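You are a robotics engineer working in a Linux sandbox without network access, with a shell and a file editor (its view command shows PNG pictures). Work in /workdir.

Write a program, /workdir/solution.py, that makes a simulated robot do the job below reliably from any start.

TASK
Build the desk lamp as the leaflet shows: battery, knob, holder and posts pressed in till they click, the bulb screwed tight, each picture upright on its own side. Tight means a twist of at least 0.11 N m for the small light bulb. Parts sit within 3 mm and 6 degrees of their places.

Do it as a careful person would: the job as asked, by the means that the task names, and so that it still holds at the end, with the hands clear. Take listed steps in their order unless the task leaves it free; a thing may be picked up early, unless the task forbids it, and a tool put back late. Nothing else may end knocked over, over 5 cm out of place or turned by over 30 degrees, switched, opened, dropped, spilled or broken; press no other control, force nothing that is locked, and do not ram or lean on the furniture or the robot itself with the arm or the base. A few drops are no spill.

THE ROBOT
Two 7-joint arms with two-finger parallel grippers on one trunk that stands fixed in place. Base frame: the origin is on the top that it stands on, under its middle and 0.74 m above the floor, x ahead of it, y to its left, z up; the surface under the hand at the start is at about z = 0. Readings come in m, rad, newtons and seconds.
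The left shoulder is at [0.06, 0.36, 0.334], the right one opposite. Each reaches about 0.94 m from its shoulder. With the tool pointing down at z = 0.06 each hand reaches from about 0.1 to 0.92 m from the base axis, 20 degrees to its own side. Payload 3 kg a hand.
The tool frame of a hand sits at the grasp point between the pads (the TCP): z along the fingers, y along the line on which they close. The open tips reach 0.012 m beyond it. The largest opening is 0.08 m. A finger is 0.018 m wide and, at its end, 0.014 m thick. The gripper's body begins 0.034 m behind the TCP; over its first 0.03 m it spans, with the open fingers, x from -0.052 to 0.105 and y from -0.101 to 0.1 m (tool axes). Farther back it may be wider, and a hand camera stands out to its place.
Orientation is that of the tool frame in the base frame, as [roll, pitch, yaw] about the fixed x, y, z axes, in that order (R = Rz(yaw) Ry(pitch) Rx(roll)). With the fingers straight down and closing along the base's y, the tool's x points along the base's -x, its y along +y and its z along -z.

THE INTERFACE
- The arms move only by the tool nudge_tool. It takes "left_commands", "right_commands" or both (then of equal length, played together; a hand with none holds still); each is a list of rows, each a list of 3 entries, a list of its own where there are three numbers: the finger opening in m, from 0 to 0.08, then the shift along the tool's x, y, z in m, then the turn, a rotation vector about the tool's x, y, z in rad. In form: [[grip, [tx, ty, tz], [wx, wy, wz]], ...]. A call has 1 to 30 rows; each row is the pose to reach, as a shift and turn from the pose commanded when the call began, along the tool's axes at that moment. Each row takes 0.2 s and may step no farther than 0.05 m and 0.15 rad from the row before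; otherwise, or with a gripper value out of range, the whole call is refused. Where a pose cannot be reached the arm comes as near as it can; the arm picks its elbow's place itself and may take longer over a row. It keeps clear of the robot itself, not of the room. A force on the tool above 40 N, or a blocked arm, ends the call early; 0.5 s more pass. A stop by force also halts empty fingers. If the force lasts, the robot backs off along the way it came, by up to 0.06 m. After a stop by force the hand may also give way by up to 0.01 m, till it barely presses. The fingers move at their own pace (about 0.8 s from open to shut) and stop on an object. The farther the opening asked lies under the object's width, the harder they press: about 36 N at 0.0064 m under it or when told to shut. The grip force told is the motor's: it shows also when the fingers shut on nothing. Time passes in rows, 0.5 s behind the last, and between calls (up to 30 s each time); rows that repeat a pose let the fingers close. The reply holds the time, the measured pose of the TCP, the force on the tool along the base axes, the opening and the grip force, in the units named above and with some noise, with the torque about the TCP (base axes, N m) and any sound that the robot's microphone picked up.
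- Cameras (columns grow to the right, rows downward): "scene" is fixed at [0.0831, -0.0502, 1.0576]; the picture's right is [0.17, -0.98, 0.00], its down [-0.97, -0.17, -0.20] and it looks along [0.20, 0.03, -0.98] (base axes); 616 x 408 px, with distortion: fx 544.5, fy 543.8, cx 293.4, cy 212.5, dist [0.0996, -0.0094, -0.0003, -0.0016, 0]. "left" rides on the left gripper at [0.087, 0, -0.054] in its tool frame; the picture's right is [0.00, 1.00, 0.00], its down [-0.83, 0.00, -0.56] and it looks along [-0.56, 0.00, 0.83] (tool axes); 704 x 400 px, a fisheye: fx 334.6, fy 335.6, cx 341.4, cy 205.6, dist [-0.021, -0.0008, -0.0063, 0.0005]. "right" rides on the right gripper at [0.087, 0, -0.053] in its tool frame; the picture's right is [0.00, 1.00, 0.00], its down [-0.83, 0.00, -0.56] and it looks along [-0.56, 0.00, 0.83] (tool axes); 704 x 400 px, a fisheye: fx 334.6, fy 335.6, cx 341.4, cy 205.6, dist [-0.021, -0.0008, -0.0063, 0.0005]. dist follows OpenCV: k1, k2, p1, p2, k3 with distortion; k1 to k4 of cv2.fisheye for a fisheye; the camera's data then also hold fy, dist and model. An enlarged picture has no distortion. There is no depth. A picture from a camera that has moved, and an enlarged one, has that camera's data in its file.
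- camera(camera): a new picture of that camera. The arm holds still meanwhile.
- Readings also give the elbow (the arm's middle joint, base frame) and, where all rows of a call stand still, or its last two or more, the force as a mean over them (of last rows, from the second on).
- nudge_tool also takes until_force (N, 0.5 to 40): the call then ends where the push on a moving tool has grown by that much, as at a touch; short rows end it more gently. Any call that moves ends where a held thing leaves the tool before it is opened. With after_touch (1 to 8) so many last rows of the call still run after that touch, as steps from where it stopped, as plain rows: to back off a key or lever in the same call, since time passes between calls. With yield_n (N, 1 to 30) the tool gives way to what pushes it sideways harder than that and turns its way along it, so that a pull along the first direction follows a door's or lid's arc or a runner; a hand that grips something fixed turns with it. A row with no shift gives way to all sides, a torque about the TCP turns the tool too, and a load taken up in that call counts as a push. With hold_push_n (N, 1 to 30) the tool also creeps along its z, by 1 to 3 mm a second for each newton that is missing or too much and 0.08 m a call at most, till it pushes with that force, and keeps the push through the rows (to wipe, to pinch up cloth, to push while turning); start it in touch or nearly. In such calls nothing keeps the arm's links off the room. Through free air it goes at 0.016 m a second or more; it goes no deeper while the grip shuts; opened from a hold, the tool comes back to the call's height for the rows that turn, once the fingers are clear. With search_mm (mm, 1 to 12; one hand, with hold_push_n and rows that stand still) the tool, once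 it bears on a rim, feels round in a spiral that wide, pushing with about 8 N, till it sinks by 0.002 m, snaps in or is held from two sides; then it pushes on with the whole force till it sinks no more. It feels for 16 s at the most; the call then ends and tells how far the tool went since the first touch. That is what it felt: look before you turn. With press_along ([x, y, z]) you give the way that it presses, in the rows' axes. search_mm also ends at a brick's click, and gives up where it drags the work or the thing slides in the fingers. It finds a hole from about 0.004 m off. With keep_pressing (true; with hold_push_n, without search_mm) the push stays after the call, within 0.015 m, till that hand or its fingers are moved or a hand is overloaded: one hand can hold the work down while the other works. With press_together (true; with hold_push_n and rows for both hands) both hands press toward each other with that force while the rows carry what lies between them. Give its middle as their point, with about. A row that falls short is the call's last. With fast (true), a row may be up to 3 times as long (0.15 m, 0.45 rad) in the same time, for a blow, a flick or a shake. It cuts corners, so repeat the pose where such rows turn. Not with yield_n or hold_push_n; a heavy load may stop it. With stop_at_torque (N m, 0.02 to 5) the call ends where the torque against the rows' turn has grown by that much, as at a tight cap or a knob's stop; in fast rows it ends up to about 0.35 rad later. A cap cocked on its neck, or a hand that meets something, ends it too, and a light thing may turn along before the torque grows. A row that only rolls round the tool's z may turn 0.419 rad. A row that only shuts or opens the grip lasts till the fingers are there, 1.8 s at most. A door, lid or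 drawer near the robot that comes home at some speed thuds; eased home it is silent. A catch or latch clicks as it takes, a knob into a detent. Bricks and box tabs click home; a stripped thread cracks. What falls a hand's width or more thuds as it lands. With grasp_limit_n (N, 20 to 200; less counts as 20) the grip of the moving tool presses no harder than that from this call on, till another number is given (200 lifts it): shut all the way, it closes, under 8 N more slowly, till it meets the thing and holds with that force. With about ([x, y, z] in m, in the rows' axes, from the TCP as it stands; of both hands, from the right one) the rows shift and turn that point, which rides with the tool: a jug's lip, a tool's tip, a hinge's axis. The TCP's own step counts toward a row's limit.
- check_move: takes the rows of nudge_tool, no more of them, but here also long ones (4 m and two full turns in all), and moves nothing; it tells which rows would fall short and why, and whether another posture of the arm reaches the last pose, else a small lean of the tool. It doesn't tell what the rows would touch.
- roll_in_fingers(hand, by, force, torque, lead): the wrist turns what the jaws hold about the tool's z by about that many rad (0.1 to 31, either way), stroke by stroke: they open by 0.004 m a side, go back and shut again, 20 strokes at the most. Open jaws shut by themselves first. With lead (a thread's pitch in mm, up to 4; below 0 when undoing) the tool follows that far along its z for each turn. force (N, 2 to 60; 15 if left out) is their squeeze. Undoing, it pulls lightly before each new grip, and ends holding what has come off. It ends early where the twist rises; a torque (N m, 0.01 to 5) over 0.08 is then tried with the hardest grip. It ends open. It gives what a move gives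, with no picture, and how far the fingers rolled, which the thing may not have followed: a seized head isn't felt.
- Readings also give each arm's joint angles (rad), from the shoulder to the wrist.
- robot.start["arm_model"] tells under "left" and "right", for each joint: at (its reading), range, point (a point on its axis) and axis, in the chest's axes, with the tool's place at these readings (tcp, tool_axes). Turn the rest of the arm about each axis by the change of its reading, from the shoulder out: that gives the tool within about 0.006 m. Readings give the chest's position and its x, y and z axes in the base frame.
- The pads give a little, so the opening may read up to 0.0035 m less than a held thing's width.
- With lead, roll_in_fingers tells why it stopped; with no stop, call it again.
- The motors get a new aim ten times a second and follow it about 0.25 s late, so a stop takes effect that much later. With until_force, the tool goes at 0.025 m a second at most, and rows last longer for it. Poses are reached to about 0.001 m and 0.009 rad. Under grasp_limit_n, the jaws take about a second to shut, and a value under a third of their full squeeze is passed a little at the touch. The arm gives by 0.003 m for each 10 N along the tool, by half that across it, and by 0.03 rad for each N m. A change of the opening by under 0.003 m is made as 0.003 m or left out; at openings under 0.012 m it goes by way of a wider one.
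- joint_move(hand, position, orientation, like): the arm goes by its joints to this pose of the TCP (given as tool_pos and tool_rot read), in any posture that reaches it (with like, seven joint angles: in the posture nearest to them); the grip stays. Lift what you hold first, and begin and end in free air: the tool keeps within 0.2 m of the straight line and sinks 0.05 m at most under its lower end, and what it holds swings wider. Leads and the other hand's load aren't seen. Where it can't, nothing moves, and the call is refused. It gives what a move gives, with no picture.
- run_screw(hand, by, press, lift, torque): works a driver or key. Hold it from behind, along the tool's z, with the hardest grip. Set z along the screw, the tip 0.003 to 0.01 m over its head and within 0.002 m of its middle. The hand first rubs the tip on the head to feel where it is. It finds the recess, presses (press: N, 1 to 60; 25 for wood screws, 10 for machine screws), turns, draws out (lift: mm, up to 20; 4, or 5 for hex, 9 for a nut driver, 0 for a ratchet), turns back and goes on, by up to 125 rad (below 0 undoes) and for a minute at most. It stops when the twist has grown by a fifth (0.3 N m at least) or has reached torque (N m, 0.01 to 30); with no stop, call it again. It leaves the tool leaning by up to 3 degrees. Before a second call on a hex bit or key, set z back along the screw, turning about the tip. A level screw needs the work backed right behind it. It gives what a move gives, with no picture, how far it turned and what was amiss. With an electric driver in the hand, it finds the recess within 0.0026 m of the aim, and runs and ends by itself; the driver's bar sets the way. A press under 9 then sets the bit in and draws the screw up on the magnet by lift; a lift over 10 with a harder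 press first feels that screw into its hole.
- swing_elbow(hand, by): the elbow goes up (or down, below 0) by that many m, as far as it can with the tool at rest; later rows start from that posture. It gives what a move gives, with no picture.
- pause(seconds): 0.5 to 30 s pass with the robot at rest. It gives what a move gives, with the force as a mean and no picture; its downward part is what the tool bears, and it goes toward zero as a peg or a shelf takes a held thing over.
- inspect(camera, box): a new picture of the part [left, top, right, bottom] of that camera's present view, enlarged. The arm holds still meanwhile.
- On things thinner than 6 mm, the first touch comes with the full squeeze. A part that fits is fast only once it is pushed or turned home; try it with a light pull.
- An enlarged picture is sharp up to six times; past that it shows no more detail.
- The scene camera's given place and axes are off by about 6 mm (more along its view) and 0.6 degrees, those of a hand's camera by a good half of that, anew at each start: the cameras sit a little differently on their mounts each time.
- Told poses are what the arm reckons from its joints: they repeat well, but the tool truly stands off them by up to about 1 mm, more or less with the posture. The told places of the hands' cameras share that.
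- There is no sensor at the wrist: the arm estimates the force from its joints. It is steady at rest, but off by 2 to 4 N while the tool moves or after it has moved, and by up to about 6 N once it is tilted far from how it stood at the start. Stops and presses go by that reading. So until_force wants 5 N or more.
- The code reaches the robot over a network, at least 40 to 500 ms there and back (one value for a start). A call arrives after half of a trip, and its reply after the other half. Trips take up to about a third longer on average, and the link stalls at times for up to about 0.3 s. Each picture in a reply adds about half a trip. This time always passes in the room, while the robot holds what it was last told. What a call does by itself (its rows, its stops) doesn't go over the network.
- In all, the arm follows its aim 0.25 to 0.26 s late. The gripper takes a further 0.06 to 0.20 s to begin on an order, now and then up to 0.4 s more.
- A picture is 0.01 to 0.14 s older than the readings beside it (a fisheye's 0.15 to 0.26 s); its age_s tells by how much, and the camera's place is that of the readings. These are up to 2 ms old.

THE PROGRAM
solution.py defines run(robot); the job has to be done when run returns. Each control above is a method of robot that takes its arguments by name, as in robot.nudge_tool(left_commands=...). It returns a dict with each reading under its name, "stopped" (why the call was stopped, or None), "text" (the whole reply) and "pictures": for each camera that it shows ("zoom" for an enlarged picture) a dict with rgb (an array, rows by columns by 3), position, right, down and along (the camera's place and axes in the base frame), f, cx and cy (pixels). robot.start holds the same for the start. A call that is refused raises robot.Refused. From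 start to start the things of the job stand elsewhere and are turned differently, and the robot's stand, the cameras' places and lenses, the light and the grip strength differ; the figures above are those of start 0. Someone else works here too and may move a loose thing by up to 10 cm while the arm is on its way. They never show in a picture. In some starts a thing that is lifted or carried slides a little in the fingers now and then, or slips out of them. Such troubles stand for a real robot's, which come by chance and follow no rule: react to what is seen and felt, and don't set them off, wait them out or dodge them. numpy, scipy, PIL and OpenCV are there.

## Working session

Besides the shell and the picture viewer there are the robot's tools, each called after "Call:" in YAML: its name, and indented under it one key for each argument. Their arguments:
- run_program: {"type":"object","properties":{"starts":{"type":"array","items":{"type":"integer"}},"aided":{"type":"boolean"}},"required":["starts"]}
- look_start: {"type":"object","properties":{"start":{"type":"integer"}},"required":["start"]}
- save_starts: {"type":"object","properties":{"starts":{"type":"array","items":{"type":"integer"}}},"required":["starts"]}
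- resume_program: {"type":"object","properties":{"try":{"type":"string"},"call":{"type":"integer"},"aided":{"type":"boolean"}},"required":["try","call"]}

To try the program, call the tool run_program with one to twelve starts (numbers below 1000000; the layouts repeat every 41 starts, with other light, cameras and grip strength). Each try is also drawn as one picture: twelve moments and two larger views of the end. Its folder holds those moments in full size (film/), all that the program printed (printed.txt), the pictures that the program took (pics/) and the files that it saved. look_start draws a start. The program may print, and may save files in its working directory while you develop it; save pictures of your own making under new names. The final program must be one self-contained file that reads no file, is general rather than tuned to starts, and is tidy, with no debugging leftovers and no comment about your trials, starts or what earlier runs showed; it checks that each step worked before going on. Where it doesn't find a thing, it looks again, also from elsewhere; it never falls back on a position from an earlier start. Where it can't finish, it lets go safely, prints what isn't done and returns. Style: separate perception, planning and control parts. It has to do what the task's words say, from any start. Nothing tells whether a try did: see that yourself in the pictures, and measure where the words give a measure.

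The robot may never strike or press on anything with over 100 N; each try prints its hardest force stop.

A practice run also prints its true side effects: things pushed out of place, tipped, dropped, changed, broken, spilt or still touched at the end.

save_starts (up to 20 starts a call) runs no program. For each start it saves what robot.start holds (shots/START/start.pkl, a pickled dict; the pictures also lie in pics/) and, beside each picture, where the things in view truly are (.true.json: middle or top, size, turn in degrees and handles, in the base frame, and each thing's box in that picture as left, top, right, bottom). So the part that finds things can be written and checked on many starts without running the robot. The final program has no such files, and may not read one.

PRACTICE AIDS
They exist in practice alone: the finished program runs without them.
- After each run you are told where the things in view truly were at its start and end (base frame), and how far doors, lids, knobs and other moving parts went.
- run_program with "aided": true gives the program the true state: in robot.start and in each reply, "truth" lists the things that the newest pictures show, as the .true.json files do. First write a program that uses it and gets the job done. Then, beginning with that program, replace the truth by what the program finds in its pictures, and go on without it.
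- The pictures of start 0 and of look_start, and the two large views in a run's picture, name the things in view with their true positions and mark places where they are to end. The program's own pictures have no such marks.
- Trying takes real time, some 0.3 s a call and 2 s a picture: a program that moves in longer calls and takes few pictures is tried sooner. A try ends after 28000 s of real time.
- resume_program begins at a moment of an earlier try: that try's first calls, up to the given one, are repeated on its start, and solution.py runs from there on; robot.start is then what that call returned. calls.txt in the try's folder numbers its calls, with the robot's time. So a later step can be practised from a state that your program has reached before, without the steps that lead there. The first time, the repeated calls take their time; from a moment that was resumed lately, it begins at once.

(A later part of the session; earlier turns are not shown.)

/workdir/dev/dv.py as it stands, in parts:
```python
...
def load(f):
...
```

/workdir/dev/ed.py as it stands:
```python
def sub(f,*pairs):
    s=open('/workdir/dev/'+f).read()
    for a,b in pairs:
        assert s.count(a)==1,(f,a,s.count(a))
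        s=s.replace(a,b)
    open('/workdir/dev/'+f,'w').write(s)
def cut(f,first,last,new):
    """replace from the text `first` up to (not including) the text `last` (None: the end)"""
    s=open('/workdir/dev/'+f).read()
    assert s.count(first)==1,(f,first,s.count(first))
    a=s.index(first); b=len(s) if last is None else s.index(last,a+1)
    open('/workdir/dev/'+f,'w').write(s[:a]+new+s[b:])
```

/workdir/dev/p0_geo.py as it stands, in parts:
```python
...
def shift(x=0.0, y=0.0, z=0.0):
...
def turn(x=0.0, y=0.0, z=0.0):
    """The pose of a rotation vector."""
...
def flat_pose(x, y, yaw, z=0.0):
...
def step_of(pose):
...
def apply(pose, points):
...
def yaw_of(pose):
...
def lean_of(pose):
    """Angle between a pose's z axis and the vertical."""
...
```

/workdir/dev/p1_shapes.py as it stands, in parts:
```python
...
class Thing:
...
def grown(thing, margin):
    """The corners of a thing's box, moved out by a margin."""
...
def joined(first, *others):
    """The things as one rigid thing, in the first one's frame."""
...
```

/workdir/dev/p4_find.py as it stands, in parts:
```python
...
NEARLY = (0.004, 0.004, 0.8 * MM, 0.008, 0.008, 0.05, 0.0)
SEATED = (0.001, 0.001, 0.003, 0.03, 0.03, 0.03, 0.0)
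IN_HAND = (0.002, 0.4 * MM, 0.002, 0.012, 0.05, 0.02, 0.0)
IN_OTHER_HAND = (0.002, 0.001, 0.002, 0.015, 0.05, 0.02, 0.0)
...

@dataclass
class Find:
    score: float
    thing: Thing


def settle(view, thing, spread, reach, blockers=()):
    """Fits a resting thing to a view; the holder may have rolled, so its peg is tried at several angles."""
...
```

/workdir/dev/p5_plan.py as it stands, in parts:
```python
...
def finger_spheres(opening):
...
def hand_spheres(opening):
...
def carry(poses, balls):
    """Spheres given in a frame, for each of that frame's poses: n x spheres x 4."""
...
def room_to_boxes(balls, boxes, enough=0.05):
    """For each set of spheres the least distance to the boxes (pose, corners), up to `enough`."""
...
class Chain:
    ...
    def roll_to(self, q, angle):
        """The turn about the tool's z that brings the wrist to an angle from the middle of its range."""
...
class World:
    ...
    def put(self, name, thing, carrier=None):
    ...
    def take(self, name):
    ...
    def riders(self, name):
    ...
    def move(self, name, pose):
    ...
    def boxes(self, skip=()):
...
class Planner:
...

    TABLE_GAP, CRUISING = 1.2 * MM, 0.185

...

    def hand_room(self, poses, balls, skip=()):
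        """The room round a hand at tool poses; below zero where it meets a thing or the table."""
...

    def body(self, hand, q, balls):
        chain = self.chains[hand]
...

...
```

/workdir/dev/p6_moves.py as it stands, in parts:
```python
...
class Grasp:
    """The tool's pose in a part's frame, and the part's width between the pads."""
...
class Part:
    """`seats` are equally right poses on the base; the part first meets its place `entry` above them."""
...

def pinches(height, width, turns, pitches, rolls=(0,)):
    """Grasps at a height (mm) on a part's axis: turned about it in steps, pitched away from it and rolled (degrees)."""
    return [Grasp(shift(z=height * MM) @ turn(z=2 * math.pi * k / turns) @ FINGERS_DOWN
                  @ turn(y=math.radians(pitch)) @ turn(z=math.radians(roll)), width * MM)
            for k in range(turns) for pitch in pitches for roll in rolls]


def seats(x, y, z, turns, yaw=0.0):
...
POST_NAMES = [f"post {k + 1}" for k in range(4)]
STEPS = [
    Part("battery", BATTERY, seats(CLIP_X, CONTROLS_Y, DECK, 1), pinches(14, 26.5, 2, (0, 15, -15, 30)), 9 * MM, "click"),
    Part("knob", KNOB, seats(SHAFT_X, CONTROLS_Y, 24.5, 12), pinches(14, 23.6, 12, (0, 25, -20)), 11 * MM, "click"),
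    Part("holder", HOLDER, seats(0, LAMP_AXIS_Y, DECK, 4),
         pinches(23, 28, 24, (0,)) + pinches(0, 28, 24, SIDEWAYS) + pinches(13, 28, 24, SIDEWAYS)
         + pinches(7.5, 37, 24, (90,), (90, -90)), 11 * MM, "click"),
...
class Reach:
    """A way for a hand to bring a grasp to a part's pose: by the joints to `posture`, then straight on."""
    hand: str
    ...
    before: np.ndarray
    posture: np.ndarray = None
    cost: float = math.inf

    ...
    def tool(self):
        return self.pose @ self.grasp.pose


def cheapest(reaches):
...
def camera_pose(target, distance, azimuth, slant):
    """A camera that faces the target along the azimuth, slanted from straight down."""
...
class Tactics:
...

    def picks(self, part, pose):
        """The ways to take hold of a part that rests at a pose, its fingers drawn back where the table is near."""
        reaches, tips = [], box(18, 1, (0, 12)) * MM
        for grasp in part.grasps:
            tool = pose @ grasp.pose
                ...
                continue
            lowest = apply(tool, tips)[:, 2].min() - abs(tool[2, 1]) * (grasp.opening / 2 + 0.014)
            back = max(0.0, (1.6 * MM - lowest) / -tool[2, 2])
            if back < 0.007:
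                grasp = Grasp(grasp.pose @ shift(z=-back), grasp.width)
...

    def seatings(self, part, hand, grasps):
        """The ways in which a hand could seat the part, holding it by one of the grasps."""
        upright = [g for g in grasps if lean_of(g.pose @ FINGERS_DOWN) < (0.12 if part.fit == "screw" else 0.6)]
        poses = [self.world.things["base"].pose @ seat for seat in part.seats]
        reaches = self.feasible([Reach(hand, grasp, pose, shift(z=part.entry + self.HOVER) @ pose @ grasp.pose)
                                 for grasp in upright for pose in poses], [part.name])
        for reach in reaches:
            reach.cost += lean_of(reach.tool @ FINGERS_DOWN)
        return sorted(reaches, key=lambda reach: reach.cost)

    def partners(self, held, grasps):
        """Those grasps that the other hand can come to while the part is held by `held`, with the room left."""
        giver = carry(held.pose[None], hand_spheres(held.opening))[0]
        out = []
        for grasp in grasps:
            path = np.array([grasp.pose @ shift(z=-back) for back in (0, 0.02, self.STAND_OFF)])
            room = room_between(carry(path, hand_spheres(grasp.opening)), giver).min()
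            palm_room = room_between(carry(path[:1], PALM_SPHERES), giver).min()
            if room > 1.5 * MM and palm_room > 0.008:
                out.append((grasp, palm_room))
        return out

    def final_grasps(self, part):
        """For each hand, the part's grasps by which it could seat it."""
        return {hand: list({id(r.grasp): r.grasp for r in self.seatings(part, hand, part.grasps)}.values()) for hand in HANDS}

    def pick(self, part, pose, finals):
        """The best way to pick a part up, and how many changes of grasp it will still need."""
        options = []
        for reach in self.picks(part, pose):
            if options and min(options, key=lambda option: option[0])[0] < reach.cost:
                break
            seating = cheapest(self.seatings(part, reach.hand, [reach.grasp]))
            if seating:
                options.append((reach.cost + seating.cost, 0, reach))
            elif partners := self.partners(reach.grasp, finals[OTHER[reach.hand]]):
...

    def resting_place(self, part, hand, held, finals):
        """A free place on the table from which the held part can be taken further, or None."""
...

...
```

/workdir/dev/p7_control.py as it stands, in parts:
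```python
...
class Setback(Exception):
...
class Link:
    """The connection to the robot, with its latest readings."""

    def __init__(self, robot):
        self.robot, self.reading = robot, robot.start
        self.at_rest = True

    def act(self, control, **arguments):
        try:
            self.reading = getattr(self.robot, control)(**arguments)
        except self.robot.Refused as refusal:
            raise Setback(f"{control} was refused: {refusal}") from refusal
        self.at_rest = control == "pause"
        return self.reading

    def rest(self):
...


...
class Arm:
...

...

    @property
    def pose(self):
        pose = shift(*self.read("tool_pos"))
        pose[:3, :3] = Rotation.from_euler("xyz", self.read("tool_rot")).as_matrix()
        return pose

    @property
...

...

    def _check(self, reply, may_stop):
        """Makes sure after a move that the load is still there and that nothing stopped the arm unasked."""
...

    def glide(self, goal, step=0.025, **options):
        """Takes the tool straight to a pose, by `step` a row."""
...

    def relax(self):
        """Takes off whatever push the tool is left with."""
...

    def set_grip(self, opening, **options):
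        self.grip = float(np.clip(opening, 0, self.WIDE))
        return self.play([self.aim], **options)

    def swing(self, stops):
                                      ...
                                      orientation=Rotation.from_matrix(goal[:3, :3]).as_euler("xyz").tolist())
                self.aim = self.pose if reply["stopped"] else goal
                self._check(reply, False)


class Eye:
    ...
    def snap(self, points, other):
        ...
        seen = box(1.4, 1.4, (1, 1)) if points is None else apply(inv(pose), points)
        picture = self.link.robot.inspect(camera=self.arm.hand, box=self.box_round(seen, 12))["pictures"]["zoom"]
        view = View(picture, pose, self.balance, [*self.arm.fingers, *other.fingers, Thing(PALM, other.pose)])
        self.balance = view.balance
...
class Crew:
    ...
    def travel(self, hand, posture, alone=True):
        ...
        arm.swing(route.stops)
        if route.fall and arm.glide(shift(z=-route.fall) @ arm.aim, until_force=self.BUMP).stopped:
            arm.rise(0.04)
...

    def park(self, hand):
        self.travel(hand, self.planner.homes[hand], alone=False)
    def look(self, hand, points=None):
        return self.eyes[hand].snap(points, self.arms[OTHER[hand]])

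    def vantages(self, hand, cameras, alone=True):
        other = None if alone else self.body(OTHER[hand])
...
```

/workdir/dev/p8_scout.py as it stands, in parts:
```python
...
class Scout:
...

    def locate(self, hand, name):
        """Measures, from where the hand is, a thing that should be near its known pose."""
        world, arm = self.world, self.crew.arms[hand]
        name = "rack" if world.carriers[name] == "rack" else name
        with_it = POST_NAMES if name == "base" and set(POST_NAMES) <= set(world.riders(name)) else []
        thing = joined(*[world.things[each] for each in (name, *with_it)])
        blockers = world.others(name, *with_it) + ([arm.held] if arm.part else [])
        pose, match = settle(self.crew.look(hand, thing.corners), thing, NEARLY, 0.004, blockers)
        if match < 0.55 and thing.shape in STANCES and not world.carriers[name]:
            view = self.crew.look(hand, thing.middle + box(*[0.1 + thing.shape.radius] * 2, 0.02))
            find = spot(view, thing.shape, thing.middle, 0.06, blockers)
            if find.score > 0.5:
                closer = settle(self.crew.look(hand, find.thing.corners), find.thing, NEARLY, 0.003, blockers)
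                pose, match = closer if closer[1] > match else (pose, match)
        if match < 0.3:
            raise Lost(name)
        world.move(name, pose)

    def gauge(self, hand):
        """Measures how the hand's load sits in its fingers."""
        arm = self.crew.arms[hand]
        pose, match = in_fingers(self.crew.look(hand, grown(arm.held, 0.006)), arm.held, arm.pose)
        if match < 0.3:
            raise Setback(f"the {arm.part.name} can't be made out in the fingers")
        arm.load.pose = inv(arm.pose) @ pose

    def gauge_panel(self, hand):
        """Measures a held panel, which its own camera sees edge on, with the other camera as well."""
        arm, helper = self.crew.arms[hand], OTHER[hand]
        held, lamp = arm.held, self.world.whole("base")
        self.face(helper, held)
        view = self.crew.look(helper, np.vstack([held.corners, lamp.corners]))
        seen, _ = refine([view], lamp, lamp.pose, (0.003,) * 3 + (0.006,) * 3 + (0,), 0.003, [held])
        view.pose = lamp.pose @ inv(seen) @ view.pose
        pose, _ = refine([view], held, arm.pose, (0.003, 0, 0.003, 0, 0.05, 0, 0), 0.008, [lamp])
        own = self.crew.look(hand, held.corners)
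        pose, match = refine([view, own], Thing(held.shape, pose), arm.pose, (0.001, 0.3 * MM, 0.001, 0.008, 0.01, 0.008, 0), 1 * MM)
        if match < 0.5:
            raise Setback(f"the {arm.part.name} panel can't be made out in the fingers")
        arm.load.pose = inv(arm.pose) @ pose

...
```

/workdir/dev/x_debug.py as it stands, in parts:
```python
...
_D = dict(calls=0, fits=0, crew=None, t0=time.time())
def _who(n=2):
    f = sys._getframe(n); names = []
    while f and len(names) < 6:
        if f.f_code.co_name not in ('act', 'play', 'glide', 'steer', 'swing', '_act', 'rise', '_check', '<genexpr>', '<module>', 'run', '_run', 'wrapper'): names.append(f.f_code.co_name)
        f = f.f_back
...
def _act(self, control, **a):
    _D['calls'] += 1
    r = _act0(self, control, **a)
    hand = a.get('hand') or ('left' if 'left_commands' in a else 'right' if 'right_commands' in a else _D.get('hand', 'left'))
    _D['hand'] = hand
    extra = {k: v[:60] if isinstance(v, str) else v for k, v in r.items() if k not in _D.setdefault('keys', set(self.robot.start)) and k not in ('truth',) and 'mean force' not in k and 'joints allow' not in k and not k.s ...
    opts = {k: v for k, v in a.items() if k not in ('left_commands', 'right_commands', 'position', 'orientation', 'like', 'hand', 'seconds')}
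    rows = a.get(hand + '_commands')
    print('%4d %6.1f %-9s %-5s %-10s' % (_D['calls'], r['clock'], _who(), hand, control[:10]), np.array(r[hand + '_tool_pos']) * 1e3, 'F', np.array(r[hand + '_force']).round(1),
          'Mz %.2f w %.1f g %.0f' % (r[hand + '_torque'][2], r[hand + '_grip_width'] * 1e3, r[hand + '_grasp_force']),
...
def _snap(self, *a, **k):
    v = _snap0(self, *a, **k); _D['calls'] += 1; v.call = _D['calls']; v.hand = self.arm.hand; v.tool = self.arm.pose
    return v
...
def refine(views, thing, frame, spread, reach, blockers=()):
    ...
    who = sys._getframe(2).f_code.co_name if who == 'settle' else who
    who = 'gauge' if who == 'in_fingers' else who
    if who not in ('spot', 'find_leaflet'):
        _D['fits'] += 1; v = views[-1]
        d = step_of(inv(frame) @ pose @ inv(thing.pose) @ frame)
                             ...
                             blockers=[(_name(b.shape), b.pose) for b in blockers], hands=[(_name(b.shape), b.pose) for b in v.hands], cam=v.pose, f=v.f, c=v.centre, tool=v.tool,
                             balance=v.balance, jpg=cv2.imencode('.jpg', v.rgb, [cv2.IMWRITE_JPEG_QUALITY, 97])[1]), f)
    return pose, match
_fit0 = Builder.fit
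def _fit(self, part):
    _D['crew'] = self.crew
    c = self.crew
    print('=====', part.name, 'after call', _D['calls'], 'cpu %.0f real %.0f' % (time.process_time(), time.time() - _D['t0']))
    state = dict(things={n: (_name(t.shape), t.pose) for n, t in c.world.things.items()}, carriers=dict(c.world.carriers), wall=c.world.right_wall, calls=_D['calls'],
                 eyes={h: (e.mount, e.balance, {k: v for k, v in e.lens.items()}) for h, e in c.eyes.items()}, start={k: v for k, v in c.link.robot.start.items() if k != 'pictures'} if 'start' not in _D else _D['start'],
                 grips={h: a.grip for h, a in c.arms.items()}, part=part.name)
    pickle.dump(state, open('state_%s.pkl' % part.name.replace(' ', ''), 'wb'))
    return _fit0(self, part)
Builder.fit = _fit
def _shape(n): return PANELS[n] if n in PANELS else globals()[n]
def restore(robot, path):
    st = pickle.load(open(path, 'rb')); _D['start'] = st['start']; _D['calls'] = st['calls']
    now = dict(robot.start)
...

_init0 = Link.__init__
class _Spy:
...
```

View /workdir/tmp/a.png

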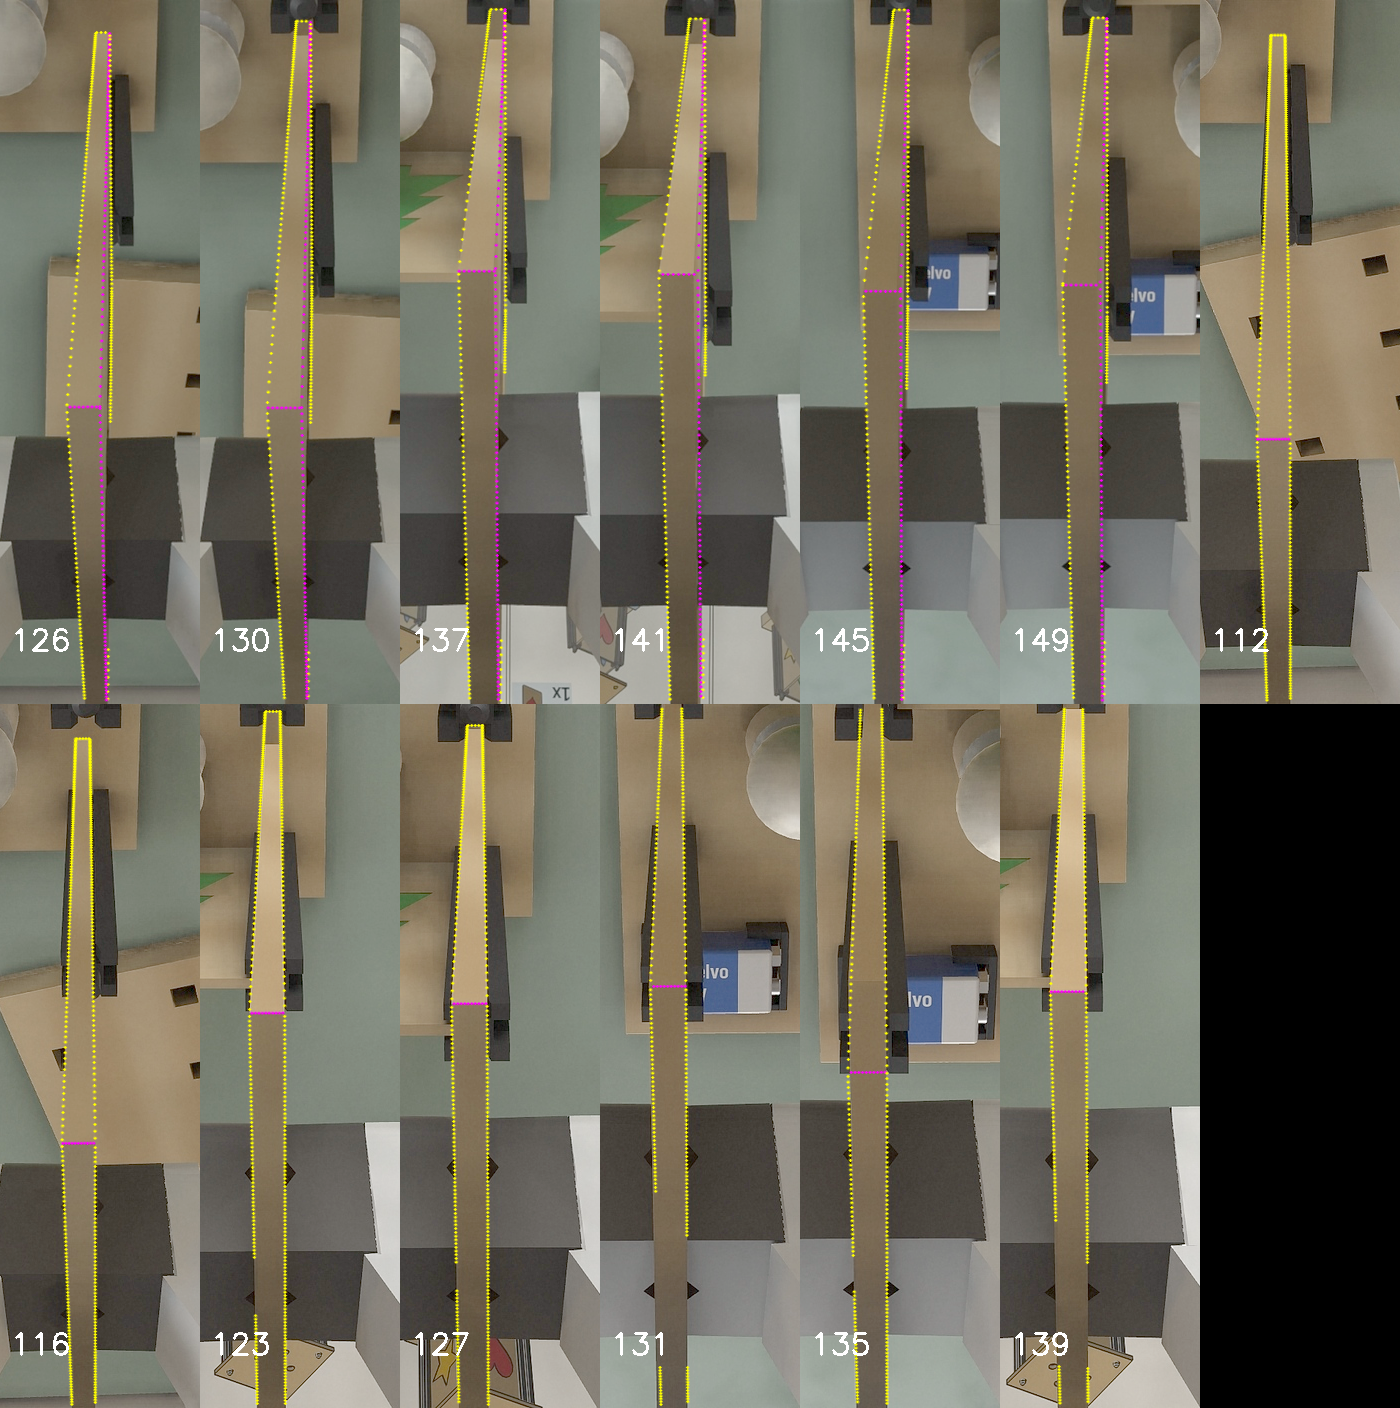

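```bash
cd /workdir/dev; python3 - <<'EOF'
from ed import *
# ---------------- planner
cut('p5_plan.py','    def hand_room(self','    def body(self, hand, q','''    def headroom(self, poses, balls):
        """How much lower than the tool poses a hand could go over the table."""
        placed = carry(poses, balls)
        return (placed[..., 2] - 1.15 * placed[..., 3]).min(1) - self.TABLE_GAP

    def hand_room(self, poses, balls, skip=()):
        """The room round a hand at tool poses; below zero where it meets a thing or the table."""
        height = self.headroom(poses, balls)
        return np.where(height < 0, height, room_to_boxes(carry(poses, balls), self.world.boxes(skip)))

''')
sub('p5_plan.py',('TABLE_GAP, CRUISING = 1.2 * MM, 0.185','TABLE_GAP, CRUISING = 0.5 * MM, 0.185'))
# ---------------- tactics
sub('p6_moves.py',
('''    Part("battery", BATTERY, seats(CLIP_X, CONTROLS_Y, DECK, 1), pinches(14, 26.5, 2, (0, 15, -15, 30)), 9 * MM, "click"),''',
'''    Part("battery", BATTERY, seats(CLIP_X, CONTROLS_Y, DECK, 1),
         pinches(14, 26.5, 2, (0, 10, -10, 20, -20, 30)) + pinches(15.5, 48.5, 2, (0, 12, -12, 25), yaw=90), 9 * MM, "click"),'''),
('''def pinches(height, width, turns, pitches, rolls=(0,)):''','''def pinches(height, width, turns, pitches, rolls=(0,), yaw=0):'''),
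('''turn(z=2 * math.pi * k / turns) @ FINGERS_DOWN
''','''turn(z=math.radians(yaw + 360 * k / turns)) @ FINGERS_DOWN
'''),
('''    """A way for a hand to bring a grasp to a part's pose: by the joints to `posture`, then straight on."""''',
'''    """A way for a hand to bring a grasp to a part's pose, or to `short` over it.

    The arm goes by its joints to `posture`, where the tool stands at `before`, and then straight on."""'''),
('''    posture: np.ndarray = None
''','''    short: float = 0.0
    posture: np.ndarray = None
'''),
('''        return self.pose @ self.grasp.pose
''','''        return shift(z=self.short) @ self.pose @ self.grasp.pose
'''),
('''        reaches, tips = [], box(18, 1, (0, 12)) * MM
''','''        reaches = []
'''),
('''            lowest = apply(tool, tips)[:, 2].min() - abs(tool[2, 1]) * (grasp.opening / 2 + 0.014)
            back = max(0.0, (1.6 * MM - lowest) / -tool[2, 2])
''','''            back = self.lift_needed(tool, grasp) / -tool[2, 2]
'''),
('''    def picks(self, part, pose):''','''    def lift_needed(self, tool, grasp):
        """By how much the open fingers at a tool pose have to be raised to clear the table."""
        return max(0.0, 0.3 * MM - self.planner.headroom(tool[None], finger_spheres(grasp.opening))[0])

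    def picks(self, part, pose):'''))
cut('p6_moves.py','    def seatings(self','    def partners','''    def seatings(self, part, hand, grasps):
        """The ways in which a hand could seat the part by one of the grasps, or set it in to be pressed home."""
        upright = [grasp for grasp in grasps if lean_of(grasp.pose @ FINGERS_DOWN) < 0.6]
        poses = [self.world.things["base"].pose @ seat for seat in part.seats]
        reaches = self.feasible([Reach(hand, grasp, pose, shift(z=part.entry + self.HOVER) @ pose @ grasp.pose, short)
                                 for grasp in upright for pose in poses
                                 for short in ((0.0, part.entry - 0.002) if part.fit == "click" else (0.0,))], [part.name])
        for reach in reaches:
            reach.cost += (4 if part.fit == "screw" else 1) * lean_of(reach.tool @ FINGERS_DOWN) + 3 * (reach.short > 0)
        return sorted(reaches, key=lambda reach: reach.cost)

    def backdrop(self, reach, end):
        """The tool pose nearest to a reach's start at which the camera sees a point of the load against bare table."""
        eye = apply(reach.before, self.LENS)
        rays = apply(reach.before, end + box(0.04, 0.008, 0)) - eye
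        behind = np.linspace(eye + rays, eye + rays * eye[2] / -rays[:, 2:], 12).reshape(-1, 3)
        steps = np.arange(-0.18, 0.19, 0.03)
        shifts = np.array([shift(x, y) for x in steps for y in steps])
        bare = room_to_boxes(carry(shifts, np.c_[behind, np.full(len(behind), 0.012)]), self.world.boxes()) > 0
        raised = reach.before @ inv(reach.grasp.pose)
        options = self.feasible([Reach(reach.hand, reach.grasp, by @ raised, reach.before) for by in shifts[bare]])
        best = min(options, key=lambda option: option.cost + 30 * gap(option.tool, reach.before)[0], default=None)
        return best.tool if best else reach.before

    def stroke(self, hand, joints, axis, grasp):
        """The free arc, two radians at least where there is room, through which a hand can turn about an upright axis.

        Returns its first and last angle, counted from the tool pose `axis`."""
        middle = self.planner.chains[hand].roll_to(joints, 0.0)
        angles = np.arange(min(middle - 1.8, 0), max(middle + 1.5, 0.01), 0.05)
        room = self.planner.hand_room(axis @ np.array([turn(z=a) for a in angles]), hand_spheres(grasp.opening))
        blocked = angles[room < min(0.004, room[np.argmin(np.abs(angles))])]
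        return max(blocked[blocked < 0] + 0.05, default=angles[0]), min(blocked[blocked > 0] - 0.05, default=angles[-1])

''')
sub('p6_moves.py',("The free arc, two radians at least where there is room, through which a hand can turn about an upright axis.","The free arc through which a hand can turn about its own axis."),
("if room > 1.5 * MM and palm_room > 0.008:","if room > 1.0 * MM and palm_room > 0.005:"))
cut('p6_moves.py','    def resting_place(self','    def vantages','''    def laying(self, part, hand, held, poses):
        """The ways to lay the held part down at one of the poses, or to let it go just over it."""
        reaches = [Reach(hand, held, pose, shift(z=self.HOVER) @ pose @ held.pose, self.lift_needed(pose @ held.pose, held))
                   for pose in poses]
        return self.feasible([reach for reach in reaches if reach.short < 0.008], [part.name])

    def free_spots(self, part):
        """Places on the table with room for the part, the best first."""
        spots = np.array([(x, y, 0.012, 0.0) for x in np.arange(0.16, 0.58, 0.03) for y in np.arange(-0.3, 0.36, 0.03)])
        room = room_to_boxes(spots[:, None], self.world.boxes([part.name]), 0.2) - part.shape.radius
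        merit = np.minimum(room, 0.06) - 0.1 * np.linalg.norm(spots[:, :2] - (0.36, 0.0), axis=1)
        return [spots[k, :2] for k in np.argsort(-merit) if room[k] > 0.008]

    def resting_place(self, part, hand, held, finals):
        """A free place on the table from which the held part can be taken further, or None."""
        rests = [stance for stance in STANCES.get(part.shape, []) if (stance @ held.pose)[2, 2] < -0.75]
        rests = [turn(z=k * math.pi / 4) @ stance for stance in rests[:1] for k in range(8)]
        for spot in self.free_spots(part)[:12]:
            poses = [shift(*(spot - apply(rest, part.shape.middle)[:2])) @ rest for rest in rests]
            for reach in self.laying(part, hand, held, poses):
                if self.pick(part, reach.pose, finals)[1] < 2:
                    return reach
        return None

''')
# ---------------- control
sub('p7_control.py',
('''    """The connection to the robot, with its latest readings."""''','''    """The connection to the robot, with its latest readings and the number of clicks heard so far."""'''),
('''        self.at_rest = True

''','''        self.at_rest, self.clicks = True, 0

'''),
('''            self.reading = getattr(self.robot, control)(**arguments)
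''','''            reply = getattr(self.robot, control)(**arguments)
'''),
('''        self.at_rest = control == "pause"
        return self.reading
''','''        self.reading = {**self.reading, **reply}
        self.at_rest = control in ("pause", "inspect")
        self.clicks += any(sound in str(reply.get("heard")) for sound in ("snap", "click"))
        return reply
'''),
('''@dataclass
class Outcome:
    stopped: bool
    clicked: bool


''',''),
('''        picture = self.link.robot.inspect(camera=self.arm.hand, box=self.box_round(seen, 12))["pictures"]["zoom"]
''','''        picture = self.link.act("inspect", camera=self.arm.hand, box=self.box_round(seen, 12))["pictures"]["zoom"]
'''),
('''until_force=self.BUMP).stopped:''','''until_force=self.BUMP):'''),
('''        return self.eyes[hand].snap(points, self.arms[OTHER[hand]])
''','''        view = self.eyes[hand].snap(points, self.arms[OTHER[hand]])
        for arm in self.arms.values():
            arm.check_load()
        return view
'''))
cut('p7_control.py','    def _check(self, reply','    def glide(self','''    def check_load(self):
        """Makes sure that what was held is still between the fingers."""
        if self.part and self.width < max(self.held_width - 0.003, self.EMPTY):
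            self.link.act("pause", seconds=1.0)
            self.held_width, name = self.width, self.part.name
            if self.width < self.EMPTY:
                self.forget_load()
                raise Lost(name, "slipped out of the fingers")

    def _moved(self, reply, goal, may_stop=False):
        self.aim = self.pose if reply["stopped"] else goal
        self.check_load()
        if reply["stopped"] and not may_stop:
            raise Setback(reply["stopped"])

    def play(self, poses, **options):
        """Runs the tool through the poses, one row each; tells whether it stopped short, as one of the options asks."""
        for first in range(0, len(poses), 30):
            batch = poses[first:first + 30]
            steps = [step_of(inv(self.aim) @ pose) for pose in batch]
            rows = [[self.grip, step[:3].tolist(), step[3:].tolist()] for step in steps]
            reply = self.link.act("nudge_tool", **{f"{self.hand}_commands": rows}, **options)
            self._moved(reply, batch[-1], bool(options))
            if reply["stopped"]:
                return True
        return False

''')
sub('p7_control.py',
('''                self.aim = self.pose if reply["stopped"] else goal
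                self._check(reply, False)
''','''                self._moved(reply, goal)
'''),
('''    def relax(self):''','''    def home_in(self, goal, tip):
        """Comes down onto a pose from just over it, again and again, till a point that rides with the tool stands true."""
        self.steer(shift(z=0.006) @ goal)
        for _ in range(4):
            self.play([shift(z=height) @ goal for height in (0.006, 0.006, 0.006, 0.003, 0.0)])
            self.link.rest()
            miss = (apply(self.pose, tip) - apply(goal, tip)) * (1, 1, 0)
            if np.linalg.norm(miss) < 0.35 * MM:
                return
            self.aim = shift(*0.7 * miss) @ self.aim

    def relax(self):'''),
('''    def set_grip(self, opening, **options):
        self.grip = float(np.clip(opening, 0, self.WIDE))
        return self.play([self.aim], **options)
''','''    def set_grip(self, opening):
        self.grip = float(np.clip(opening, 0, self.WIDE))
        self.play([self.aim])

    def let_go(self, opening, away):
        self.forget_load()
        self.set_grip(opening)
        self.glide(away)
'''))
# ---------------- scout
cut('p8_scout.py','    def locate(self',None,'''    def locate(self, hand, name):
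        """Measures, from where the hand is, a thing that should be near its known pose."""
        world, arm = self.world, self.crew.arms[hand]
        name = "rack" if world.carriers[name] == "rack" else name
        if name in ("base", "rack"):
            world.move(name, flat_pose(*world.things[name].pose[:2, 3], yaw_of(world.things[name].pose)))
        with_it = POST_NAMES if name == "base" and set(POST_NAMES) <= set(world.riders(name)) else []
        thing = joined(*[world.things[each] for each in (name, *with_it)])
        blockers = world.others(name, *with_it) + ([arm.held] if arm.part else [])
        pose, match = settle(self.crew.look(hand, thing.corners), thing, NEARLY, 0.004, blockers)
        if match < 0.55 and thing.shape in STANCES and not world.carriers[name] and name != "rack":
            view = self.crew.look(hand, thing.middle + box(*[0.1 + thing.shape.radius] * 2, 0.02))
            find = spot(view, thing.shape, thing.middle, 0.06, blockers)
            if find.score > 0.5:
                closer = settle(self.crew.look(hand, find.thing.corners), find.thing, NEARLY, 0.003, blockers)
                pose, match = closer if closer[1] > match else (pose, match)
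        if match < 0.3:
            raise Lost(name)
        world.move(name, pose)

    def gauge(self, hand):
        """Measures how the hand's load sits in its fingers; tells whether it could be made out."""
        arm = self.crew.arms[hand]
        view = self.crew.look(hand, grown(arm.held, 0.004 + 0.2 * arm.load.shape.radius))
        pose, match = in_fingers(view, arm.held, arm.pose)
        if match > 0.3:
            arm.load.pose = inv(arm.pose) @ pose
        return match > 0.3

    def look_round(self, hand, thing, count):
        """Yields close views of a thing: from where the hand is, then from other sides."""
        yield self.crew.look(hand, grown(thing, 0.012))
        cameras = [camera_pose(thing.middle, 0.2 + thing.shape.radius, azimuth, slant)
                   for azimuth in np.arange(-3, 3.2, 0.4) for slant in (0.3, 0.6)]
        vantages = self.crew.vantages(hand, cameras)
        for _ in range(min(count - 1, len(vantages))):
            here = self.crew.arms[hand].pose @ self.crew.eyes[hand].mount
            novelty = [min(gap(camera, here)[1], 1.5) - cost for cost, camera, _ in vantages]
            self.crew.travel(hand, vantages.pop(int(np.argmax(novelty)))[2])
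            yield self.crew.look(hand, grown(thing, 0.012))

    def confirm(self, hand, name):
        """Makes sure that a part that was just let go is in its seat; returns by how much it stands proud."""
        thing, others = self.world.things[name], self.world.others(name)
        for view in self.look_round(hand, thing, 3):
            pose, match = in_seat(view, thing, others)
            off = inv(thing.pose) @ pose
            if match > 0.35 and np.linalg.norm(off[:2, 3]) < 0.0025 and gap(thing.pose, pose)[1] < 0.1:
                return off[2, 3]
        self.world.take(name)
        raise Lost(name, "doesn't stand at its seat")
''')
open('p4_find.py','a').write('''

def in_seat(view, thing, blockers):
    """Fits a thing that should be in its seat, but may stand proud; returns its pose and how well it matches."""
    best = refine([view], thing, thing.pose, SEATED, 0.003, blockers)
    for height in (0.004, 0.008):
        other = refine([view], Thing(thing.shape, shift(z=height) @ thing.pose), thing.pose, SEATED, 0.003, blockers)
        best = other if other[1] > best[1] + 0.1 else best
    return best
''')
EOF
cat > p9_build.py <<'EOF'


# ======================================================================================
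# Control: building the lamp
# ======================================================================================

TOUCH = 8.0


class Fitting:
    """One attempt to make a held part fast in its seat; `aside` moves the aim off the seat by a little."""

    PRESS, TWIST = 32.0, 0.25
    MOUTH, HOME = 2.5 * MM, 2.0 * MM

    def __init__(self, crew, scout, part, reach, aside):
        self.crew, self.scout, self.part, self.reach, self.aside = crew, scout, part, reach, aside
        self.world, self.arm = crew.world, crew.arms[reach.hand]
        self.seat = inv(self.world.things["base"].pose) @ reach.pose
        self.clicks_before = crew.link.clicks

    @property
    def place(self):
        return self.world.things["base"].pose @ self.seat

    @property
    def proud(self):
        return (inv(self.place) @ self.arm.held.pose)[2, 3]

    @property
    def at_rim(self):
        return self.proud > self.part.entry - self.MOUTH

    @property
    def clicked(self):
        return self.crew.link.clicks > self.clicks_before

    def over(self, height):
        """The tool pose that holds the part at a height over its seat."""
        return shift(z=height) @ self.place @ self.aside @ inv(self.arm.load.pose)

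    def gauge_panel(self):
        """Measures a panel where its lower end, which is hard to tell from the base's wood, shows against the table."""
        near = max(np.array([(35.5, 0, 3), (-35.5, 0, 3)]) * MM, key=lambda end: apply(self.arm.load.pose, end)[0])
        self.arm.glide(self.crew.tactics.backdrop(self.reach, apply(self.arm.load.pose, near)))
        self.scout.gauge(self.arm.hand)
        self.arm.glide(self.reach.before, 0.015)

    def line_up(self):
        """Brings the part to just over its seat; False if a close look shows that the reach has to be planned anew."""
        arm, part = self.arm, self.part
        self.crew.travel(arm.hand, self.reach.posture)
        if part.fit == "slide":
            self.gauge_panel()
        for height in (0.016, 0.008):
            self.scout.locate(arm.hand, "base")
            if part.fit != "slide":
                self.scout.gauge(arm.hand)
            distance, angle = gap(self.over(self.reach.short), self.reach.tool)
            if distance > 0.008 or angle > 0.1:
                return False
            if arm.steer(self.over(part.entry + height), until_force=TOUCH):
                arm.rise(0.02)
                raise Setback(f"the {part.name} met something over its seat")
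        arm.home_in(self.over(part.entry + 0.002), arm.load.pose[:3, 3])
        return True

    def insert(self):
        """Lowers the part till it bears, feels for the way in if that is at the rim, and presses what has to click."""
        arm, fit = self.arm, self.part.fit
        self.clicks_before = self.crew.link.clicks
        for _ in range(3):
            if not arm.glide(self.over(-0.002), until_force=TOUCH) or fit != "slide" or self.at_rim or self.proud < self.HOME:
                break
        if fit in ("click", "loose") and self.at_rim and not self.clicked:
            down = (-arm.pose[2, :3]).tolist()
            push = 28.0 if fit == "click" and not self.reach.short else 12.0
            arm.play([arm.aim] * 5, hold_push_n=push, search_mm=2.5, press_along=down)
        if fit == "click" and not (self.clicked or self.at_rim or self.reach.short):
            arm.steer(self.over(-0.012), 0.002, until_force=self.PRESS)
        arm.relax()
        if fit in ("click", "loose") and not self.clicked:
            self.scout.gauge(arm.hand)
        still_out = {"click": self.part.entry - self.MOUTH, "screw": 0.011, "slide": 0.012, "loose": 0.004}[fit]
        if self.proud > still_out and not (fit == "click" and self.clicked):
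            arm.rise(self.part.entry + 0.012 - self.proud)
            raise Setback(f"the {self.part.name} didn't go in")

    def screw(self):
        """Turns the bulb in, stroke by stroke, till it is down and the twist has risen twice running."""
        arm, proud, opening = self.arm, self.proud, self.reach.grasp.opening
        arm.forget_load()
        turned = stops = 0
        while turned < 12 * math.pi:
            arm.set_grip(opening)
            axis = flat_pose(*self.place[:2, 3], yaw_of(arm.pose @ FINGERS_DOWN), self.place[2, 3] + 46 * MM) @ FINGERS_DOWN
            first, last = self.crew.tactics.stroke(arm.hand, arm.joints, axis, self.reach.grasp)
            for _ in range(2):
                arm.steer(shift(z=proud) @ axis @ turn(z=first))
            arm.set_grip(0.0)
            arm.link.rest()
            if arm.width < 0.028:
                arm.let_go(opening, shift(z=0.06) @ arm.aim)
                raise Lost(self.part.name, "has left its socket")
            proud -= arm.pose[2, 3]
            legs = math.ceil((last - first) / 1.6)
            angles = np.linspace(0, (last - first) / legs, 30)[1:]
            stopped = any(arm.play([arm.aim @ turn(z=a) for a in angles], hold_push_n=12.0, stop_at_torque=self.TWIST)
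                          for _ in range(legs))
            arm.link.rest()
            proud += arm.pose[2, 3]
            turned += max(last - first, 0.5)
            stops = stops + 1 if stopped and proud < self.MOUTH else 0
            if stops == 2:
                return
        arm.let_go(opening, shift(z=0.06) @ arm.aim)
        raise Lost(self.part.name, "doesn't come tight")

    def press_home(self, tool):
        """Presses a part that is all but in its seat down with a fingertip, the hand turned as in the given tool pose."""
        arm = self.arm
        tip = np.array([np.clip(-0.3 * tool[2, 0], -0.009, 0.009), 0.005, 0.012])
        on_top = shift(*apply(self.place, (0, 0, self.part.shape.high[2])) - apply(tool, tip)) @ tool
        self.crew.return_to(arm.hand, shift(z=0.04) @ on_top, self.reach.posture)
        arm.set_grip(0.0)
        arm.steer(shift(z=-0.002) @ on_top, until_force=TOUCH)
        arm.steer(shift(z=-0.014) @ on_top, 0.002, until_force=36.0 if self.part.fit == "click" else 12.0)
        arm.let_go(0.04, shift(z=0.05) @ on_top)

    def finish(self):
        """Lets the part go, presses it home unless it has clicked, and makes sure by a look that it is down."""
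        arm, part, tool = self.arm, self.part, self.arm.aim
        self.world.put(part.name, Thing(part.shape, self.place), "base")
        arm.let_go(self.reach.grasp.opening, shift(z=0.06) @ tool)
        unsure = part.fit == "click" and not self.clicked
        for _ in range(3):
            if unsure:
                self.press_home(tool)
            self.scout.locate(arm.hand, "base")
            proud = self.scout.confirm(arm.hand, part.name)
            if proud < self.HOME or part.fit == "screw":
                return
            unsure = True
        self.world.put(part.name, Thing(part.shape, shift(z=proud) @ self.place))
        raise Setback(f"the {part.name} stands proud")


class Builder:
    """Brings part after part from where it lies to its seat."""

    PATIENCE, STEPS_A_PART = 12, 40
    FEELING = [(0, 0), (0, 0), (1, 0), (-1, 0), (0, 1), (0, -1), (2, 0), (-2, 0)]

    def __init__(self, robot):
        self.crew = Crew(robot)
        self.scout = Scout(self.crew)
        self.world, self.tactics, self.arms = self.crew.world, self.crew.tactics, self.crew.arms
        self.misses, self.source = 0, None

    @property
    def holder(self):
        """The arm that holds a part, or None."""
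        return next((arm for arm in self.arms.values() if arm.part), None)

    def close_on(self, arm, part, grasp, pose):
        """Goes straight in to the grasp, shuts the fingers and makes sure that the part is between them."""
        tool = pose @ grasp.pose
        arm.grip = grasp.opening
        if arm.steer(tool @ shift(z=-0.035), until_force=TOUCH) or arm.steer(tool, until_force=TOUCH):
            arm.glide(arm.aim @ shift(z=-0.04))
            raise Lost(part.name, "or something else was in the fingers' way")
        arm.set_grip(0.0)
        arm.link.rest()
        if not max(grasp.width - 0.0036, arm.EMPTY) < arm.width < grasp.width + 0.002:
            arm.let_go(grasp.opening, tool @ shift(z=-0.06))
            raise Lost(part.name, "didn't come to lie between the fingers")
        in_hand = inv(arm.pose) @ pose
        in_hand[1, 3] -= apply(in_hand, grasp.pose[:3, 3])[1]
        arm.hold(part, in_hand)

    def pick(self, part, reach):
        """Picks the part up, unless a close look shows that the reach has to be planned anew."""
        arm = self.arms[reach.hand]
        self.crew.travel(reach.hand, reach.posture)
        arm.set_grip(max(0.06, reach.grasp.opening))
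        self.scout.locate(reach.hand, part.name)
        pose = self.world.things[part.name].pose
        distance, angle = gap(pose @ reach.grasp.pose, reach.tool)
        if distance < 0.005 and angle < 0.1:
            self.close_on(arm, part, reach.grasp, pose)
            self.source = pose, self.world.carriers[part.name]
            self.world.take(part.name)
            arm.rise(0.045, 0.012)

    def put_down(self, part, reach):
        arm = self.arms[reach.hand]
        self.crew.travel(reach.hand, reach.posture)
        self.scout.gauge(reach.hand)
        if gap(reach.pose @ inv(arm.load.pose), reach.pose @ reach.grasp.pose)[0] > 0.004:
            return
        arm.steer(shift(z=reach.short - 0.5 * MM) @ reach.pose @ inv(arm.load.pose), until_force=6.0)
        self.world.put(part.name, Thing(part.shape, reach.pose), self.source[1] if reach.pose is self.source[0] else None)
        arm.let_go(reach.grasp.opening, arm.aim @ shift(z=-0.06))

    def hand_over(self, part, give, take):
        giver, taker = self.arms[give.hand], self.arms[take.hand]
        self.crew.travel(give.hand, give.posture)
        giver.steer(give.tool)
        self.crew.travel(take.hand, take.posture, alone=False)
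        taker.set_grip(max(0.06, take.grasp.opening))
        self.scout.gauge(give.hand)
        view = self.crew.look(take.hand, grown(giver.held, 0.008))
        pose, match = in_fingers(view, giver.held, giver.pose, IN_OTHER_HAND)
        pose = pose if match > 0.3 else giver.held.pose
        distance, angle = gap(pose @ take.grasp.pose, take.tool)
        if distance > 0.008 or angle > 0.12:
            giver.load.pose = inv(giver.pose) @ pose
            return
        self.close_on(taker, part, take.grasp, pose)
        giver.let_go(give.grasp.opening, giver.aim @ shift(z=-0.06))

    def seat(self, part, reach):
        """Lines the part up over its seat, lowers it in, makes it fast and lets go."""
        x, y = np.array(self.FEELING[self.misses % len(self.FEELING)]) * MM
        fitting = Fitting(self.crew, self.scout, part, reach, shift(x * (2 if part.fit == "slide" else 1), y))
        if fitting.line_up():
            self.misses += 1
            fitting.insert()
            if part.fit == "screw":
                fitting.screw()
            fitting.finish()

    def way_back(self, arm):
        """A reach that puts the arm's load back where it was taken from, or None."""
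        return cheapest(self.tactics.laying(arm.part, arm.hand, arm.grasp, [self.source[0]]))

    def advance(self, part):
        """Takes the part one step toward its seat."""
        arm, finals = self.holder, self.tactics.final_grasps(part)
        if arm is None:
            step, reaches = self.pick, [self.tactics.pick(part, self.world.things[part.name].pose, finals)[0]]
        elif reach := cheapest(self.tactics.seatings(part, arm.hand, [arm.grasp])):
            step, reaches = self.seat, [reach]
        elif meeting := self.tactics.meeting(part, arm.hand, arm.grasp, finals):
            step, reaches = self.hand_over, meeting
        else:
            step, reaches = self.put_down, [self.tactics.resting_place(part, arm.hand, arm.grasp, finals) or self.way_back(arm)]
        if reaches[0] is None:
            raise Setback(f"there is no way on with the {part.name}")
        try:
            step(part, *reaches)
        except Setback:
            self.tactics.tried += reaches
            raise

    def is_seated(self, part):
        return self.world.carriers.get(part.name) == "base"

    def fit(self, part):
        """Works at one part till it is seated; looks over the table again when things go astray or setbacks pile up."""
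        self.misses, self.tactics.tried = 0, []
        setbacks, doubtful = 0, False
        for _ in range(self.STEPS_A_PART):
            try:
                if self.world.astray or doubtful:
                    doubtful = False
                    self.scout.resurvey()
                if self.is_seated(part):
                    return
                self.advance(part)
            except Setback as setback:
                print(f"Setback: {setback}")
                setbacks += 1
                doubtful = setbacks % 4 == 3
                if isinstance(setback, Lost) and not (self.holder and setback.name == part.name):
                    self.world.astray.add(setback.name)
                if setbacks == self.PATIENCE:
                    break
        raise Setback(f"the {part.name} couldn't be fitted")

    def build(self):
        for attempts_left in (2, 1, 0):
            try:
                self.scout.survey()
                break
            except Setback as setback:
                print(f"Setback: {setback}")
                if not attempts_left:
                    raise
        for part in STEPS:
            self.fit(part)

    def withdraw(self):
        """Puts down whatever is still held and takes both hands clear."""
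        for _ in range(3):
            try:
                if arm := self.holder:
                    if reach := self.way_back(arm):
                        self.put_down(arm.part, reach)
                for hand in HANDS:
                    self.crew.park(hand)
                if not self.holder:
                    return
            except Setback as setback:
                print(f"Setback: {setback}")


def run(robot):
    builder = Builder(robot)
    try:
        builder.build()
        print("The lamp is built.")
    except Setback as setback:
        undone = ", ".join(part.name for part in STEPS if not builder.is_seated(part))
        print(f"Stopped, because {setback}. Not fitted: {undone}.")
    builder.withdraw()
EOF
python3 - <<'EOF'
import sys; sys.path.insert(0,'/workdir/dev')
from ed import *
sub('p7_control.py',
('''    @property
    def bulk(self):''','''    @property
    def grasp(self):
        return Grasp(inv(self.load.pose), self.width)

    @property
    def bulk(self):'''),
('''    def park(self, hand):''','''    def return_to(self, hand, tool, posture):
        """Takes the tool to a pose in free air: straight if it is near, else by way of a posture near that pose."""
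        distance, angle = gap(self.arms[hand].pose, tool)
        if distance > 0.06 or angle > 0.1:
            self.travel(hand, posture)
        self.arms[hand].steer(tool)

    def park(self, hand):'''))
s=open('/workdir/dev/x_debug.py').read()
s=s.replace("def _who(n=2):","""_logf = open('log.txt', 'w', buffering=1); _print0 = print
def print(*a, **k):
    _print0(*a, **k, file=_logf)
    if str(a[0]).startswith(('Stopped', 'The lamp')): _print0(*a)
def _who(n=2):""")
s=s.replace("'_check', ","'_moved', 'rest', 'set_grip', ")
s=s.replace("""    r = _act0(self, control, **a)
""","""    r = _act0(self, control, **a)
    if r.get('truth'):
        with open('truth.pkl', 'ab') as f: pickle.dump((_D['calls'], r['truth']), f)
    if control == 'inspect':
        if r.get('heard'): print('     heard at inspect', r['heard'])
        return r
""")
s=s.replace("v = _snap0(self, *a, **k); _D['calls'] += 1; v.call","v = _snap0(self, *a, **k); v.call")
s=s[:s.index("_init0 = Link.__init__")]
s=s.replace("""    who = 'gauge' if who == 'in_fingers' else who
    if who not in ('spot', 'find_leaflet'):
        _D['fits']""","""    if who not in ('spot', 'find_leaflet', 'in_fingers', 'in_seat'): _record(who, views, thing, frame, spread, reach, blockers, pose, match)
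    return pose, match
_inf0 = in_fingers
def in_fingers(view, held, tool, spread=IN_HAND):
    pose, match = _inf0(view, held, tool, spread); _record('gauge' if spread is IN_HAND else 'taker', [view], held, tool, spread, .002, [], pose, match); return pose, match
_ins0 = in_seat
def in_seat(view, thing, blockers):
    pose, match = _ins0(view, thing, blockers); _record('confirm', [view], thing, thing.pose, SEATED, .003, blockers, pose, match); return pose, match
def _record(who, views, thing, frame, spread, reach, blockers, pose, match):
        _D['fits']""")
s=s.replace("""cv2.IMWRITE_JPEG_QUALITY, 97])[1]), f)
    return pose, match
""","""cv2.IMWRITE_JPEG_QUALITY, 97])[1]), f)
_wide0 = Scout.wide_views
def _wide(self, survey):
    vs = _wide0(self, survey)
    for v in vs:
        with open('wide.pkl', 'ab') as f:
            pickle.dump(dict(call=v.call, hands=[(_name(b.shape), b.pose) for b in v.hands], cam=v.pose, f=v.f, c=v.centre, balance=v.balance, jpg=cv2.imencode('.jpg', v.rgb, [cv2.IMWRITE_JPEG_QUALITY, 97])[1]), f)
    return vs
Scout.wide_views = _wide
_run0 = run
def run(robot):
    try: _run0(robot)
    except Exception:
        print('Error', traceback.format_exc()); _print0(traceback.format_exc()[-600:])
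    print('===== end after call', _D['calls'], 'cpu %.0f real %.0f' % (time.process_time(), time.time() - _D['t0']))
""")
open('/workdir/dev/x_debug.py','w').write(s)
EOF
./build.sh x_debug.py; python3 -m pyflakes ../solution.py 2>&1 | head; export OMP_NUM_THREADS=1 OPENBLAS_NUM_THREADS=1; timeout 500 python3 t_plan.py "[0,9,1]"
```

```text
python3.13: No module named pyflakes
0 batter:l3.2/11°>1.4 knob:r0.8>0.7 holder:l0.0(z0,0.17,0.7)>0.1 bulb:r1.1/14°_l0.7(z8,0.17,0.8)>0.0 post 1:r1.0>0.3 post 2:r1.5/15°>0.3 post 3:r2.2/15°>0.3 post 4:r1.6/15°>0.3 tree:l0.5>0.5 rocket:l0.4>0.1 star:l0.1>0.3 heart:l0.6>0.0 roof:r2.2>0.0 9s
missing lamp parts stand 9 batter:r0.1NOREST knob:r1.3/25°>3.3 holder:l0.2(z0,0.17,0.9)>1.0 bulb:r0.3(z8,0.23,0.5)>1.0 post 1:r0.0>0.1 post 2:r0.0>0.2 post 3:l0.0>1.4 post 4:r0.0>1.4 tree:l0.5>0.5 rocket:l0.5>1.4 star:l0.3>0.8 heart:l0.6>1.3 roof:l1.9/25°>0.5 34s
missing lamp parts stand 1 batter:r1.3>1.2 knob:l0.9>1.3 holder:r0.9/15°(z0,0.17,0.5)>0.8 bulb:l0.0(z8,0.17,0.8)>0.0 post 1:l0.1>0.9 post 2:r0.7/14°>0.6 post 3:r0.1>0.0 post 4:r0.3>0.4 tree:l0.4>0.8 rocket:l0.7>0.4 star:r1.6>0.4 heart:l0.6>0.6 roof:r4.0/19°>0.4 11s
```

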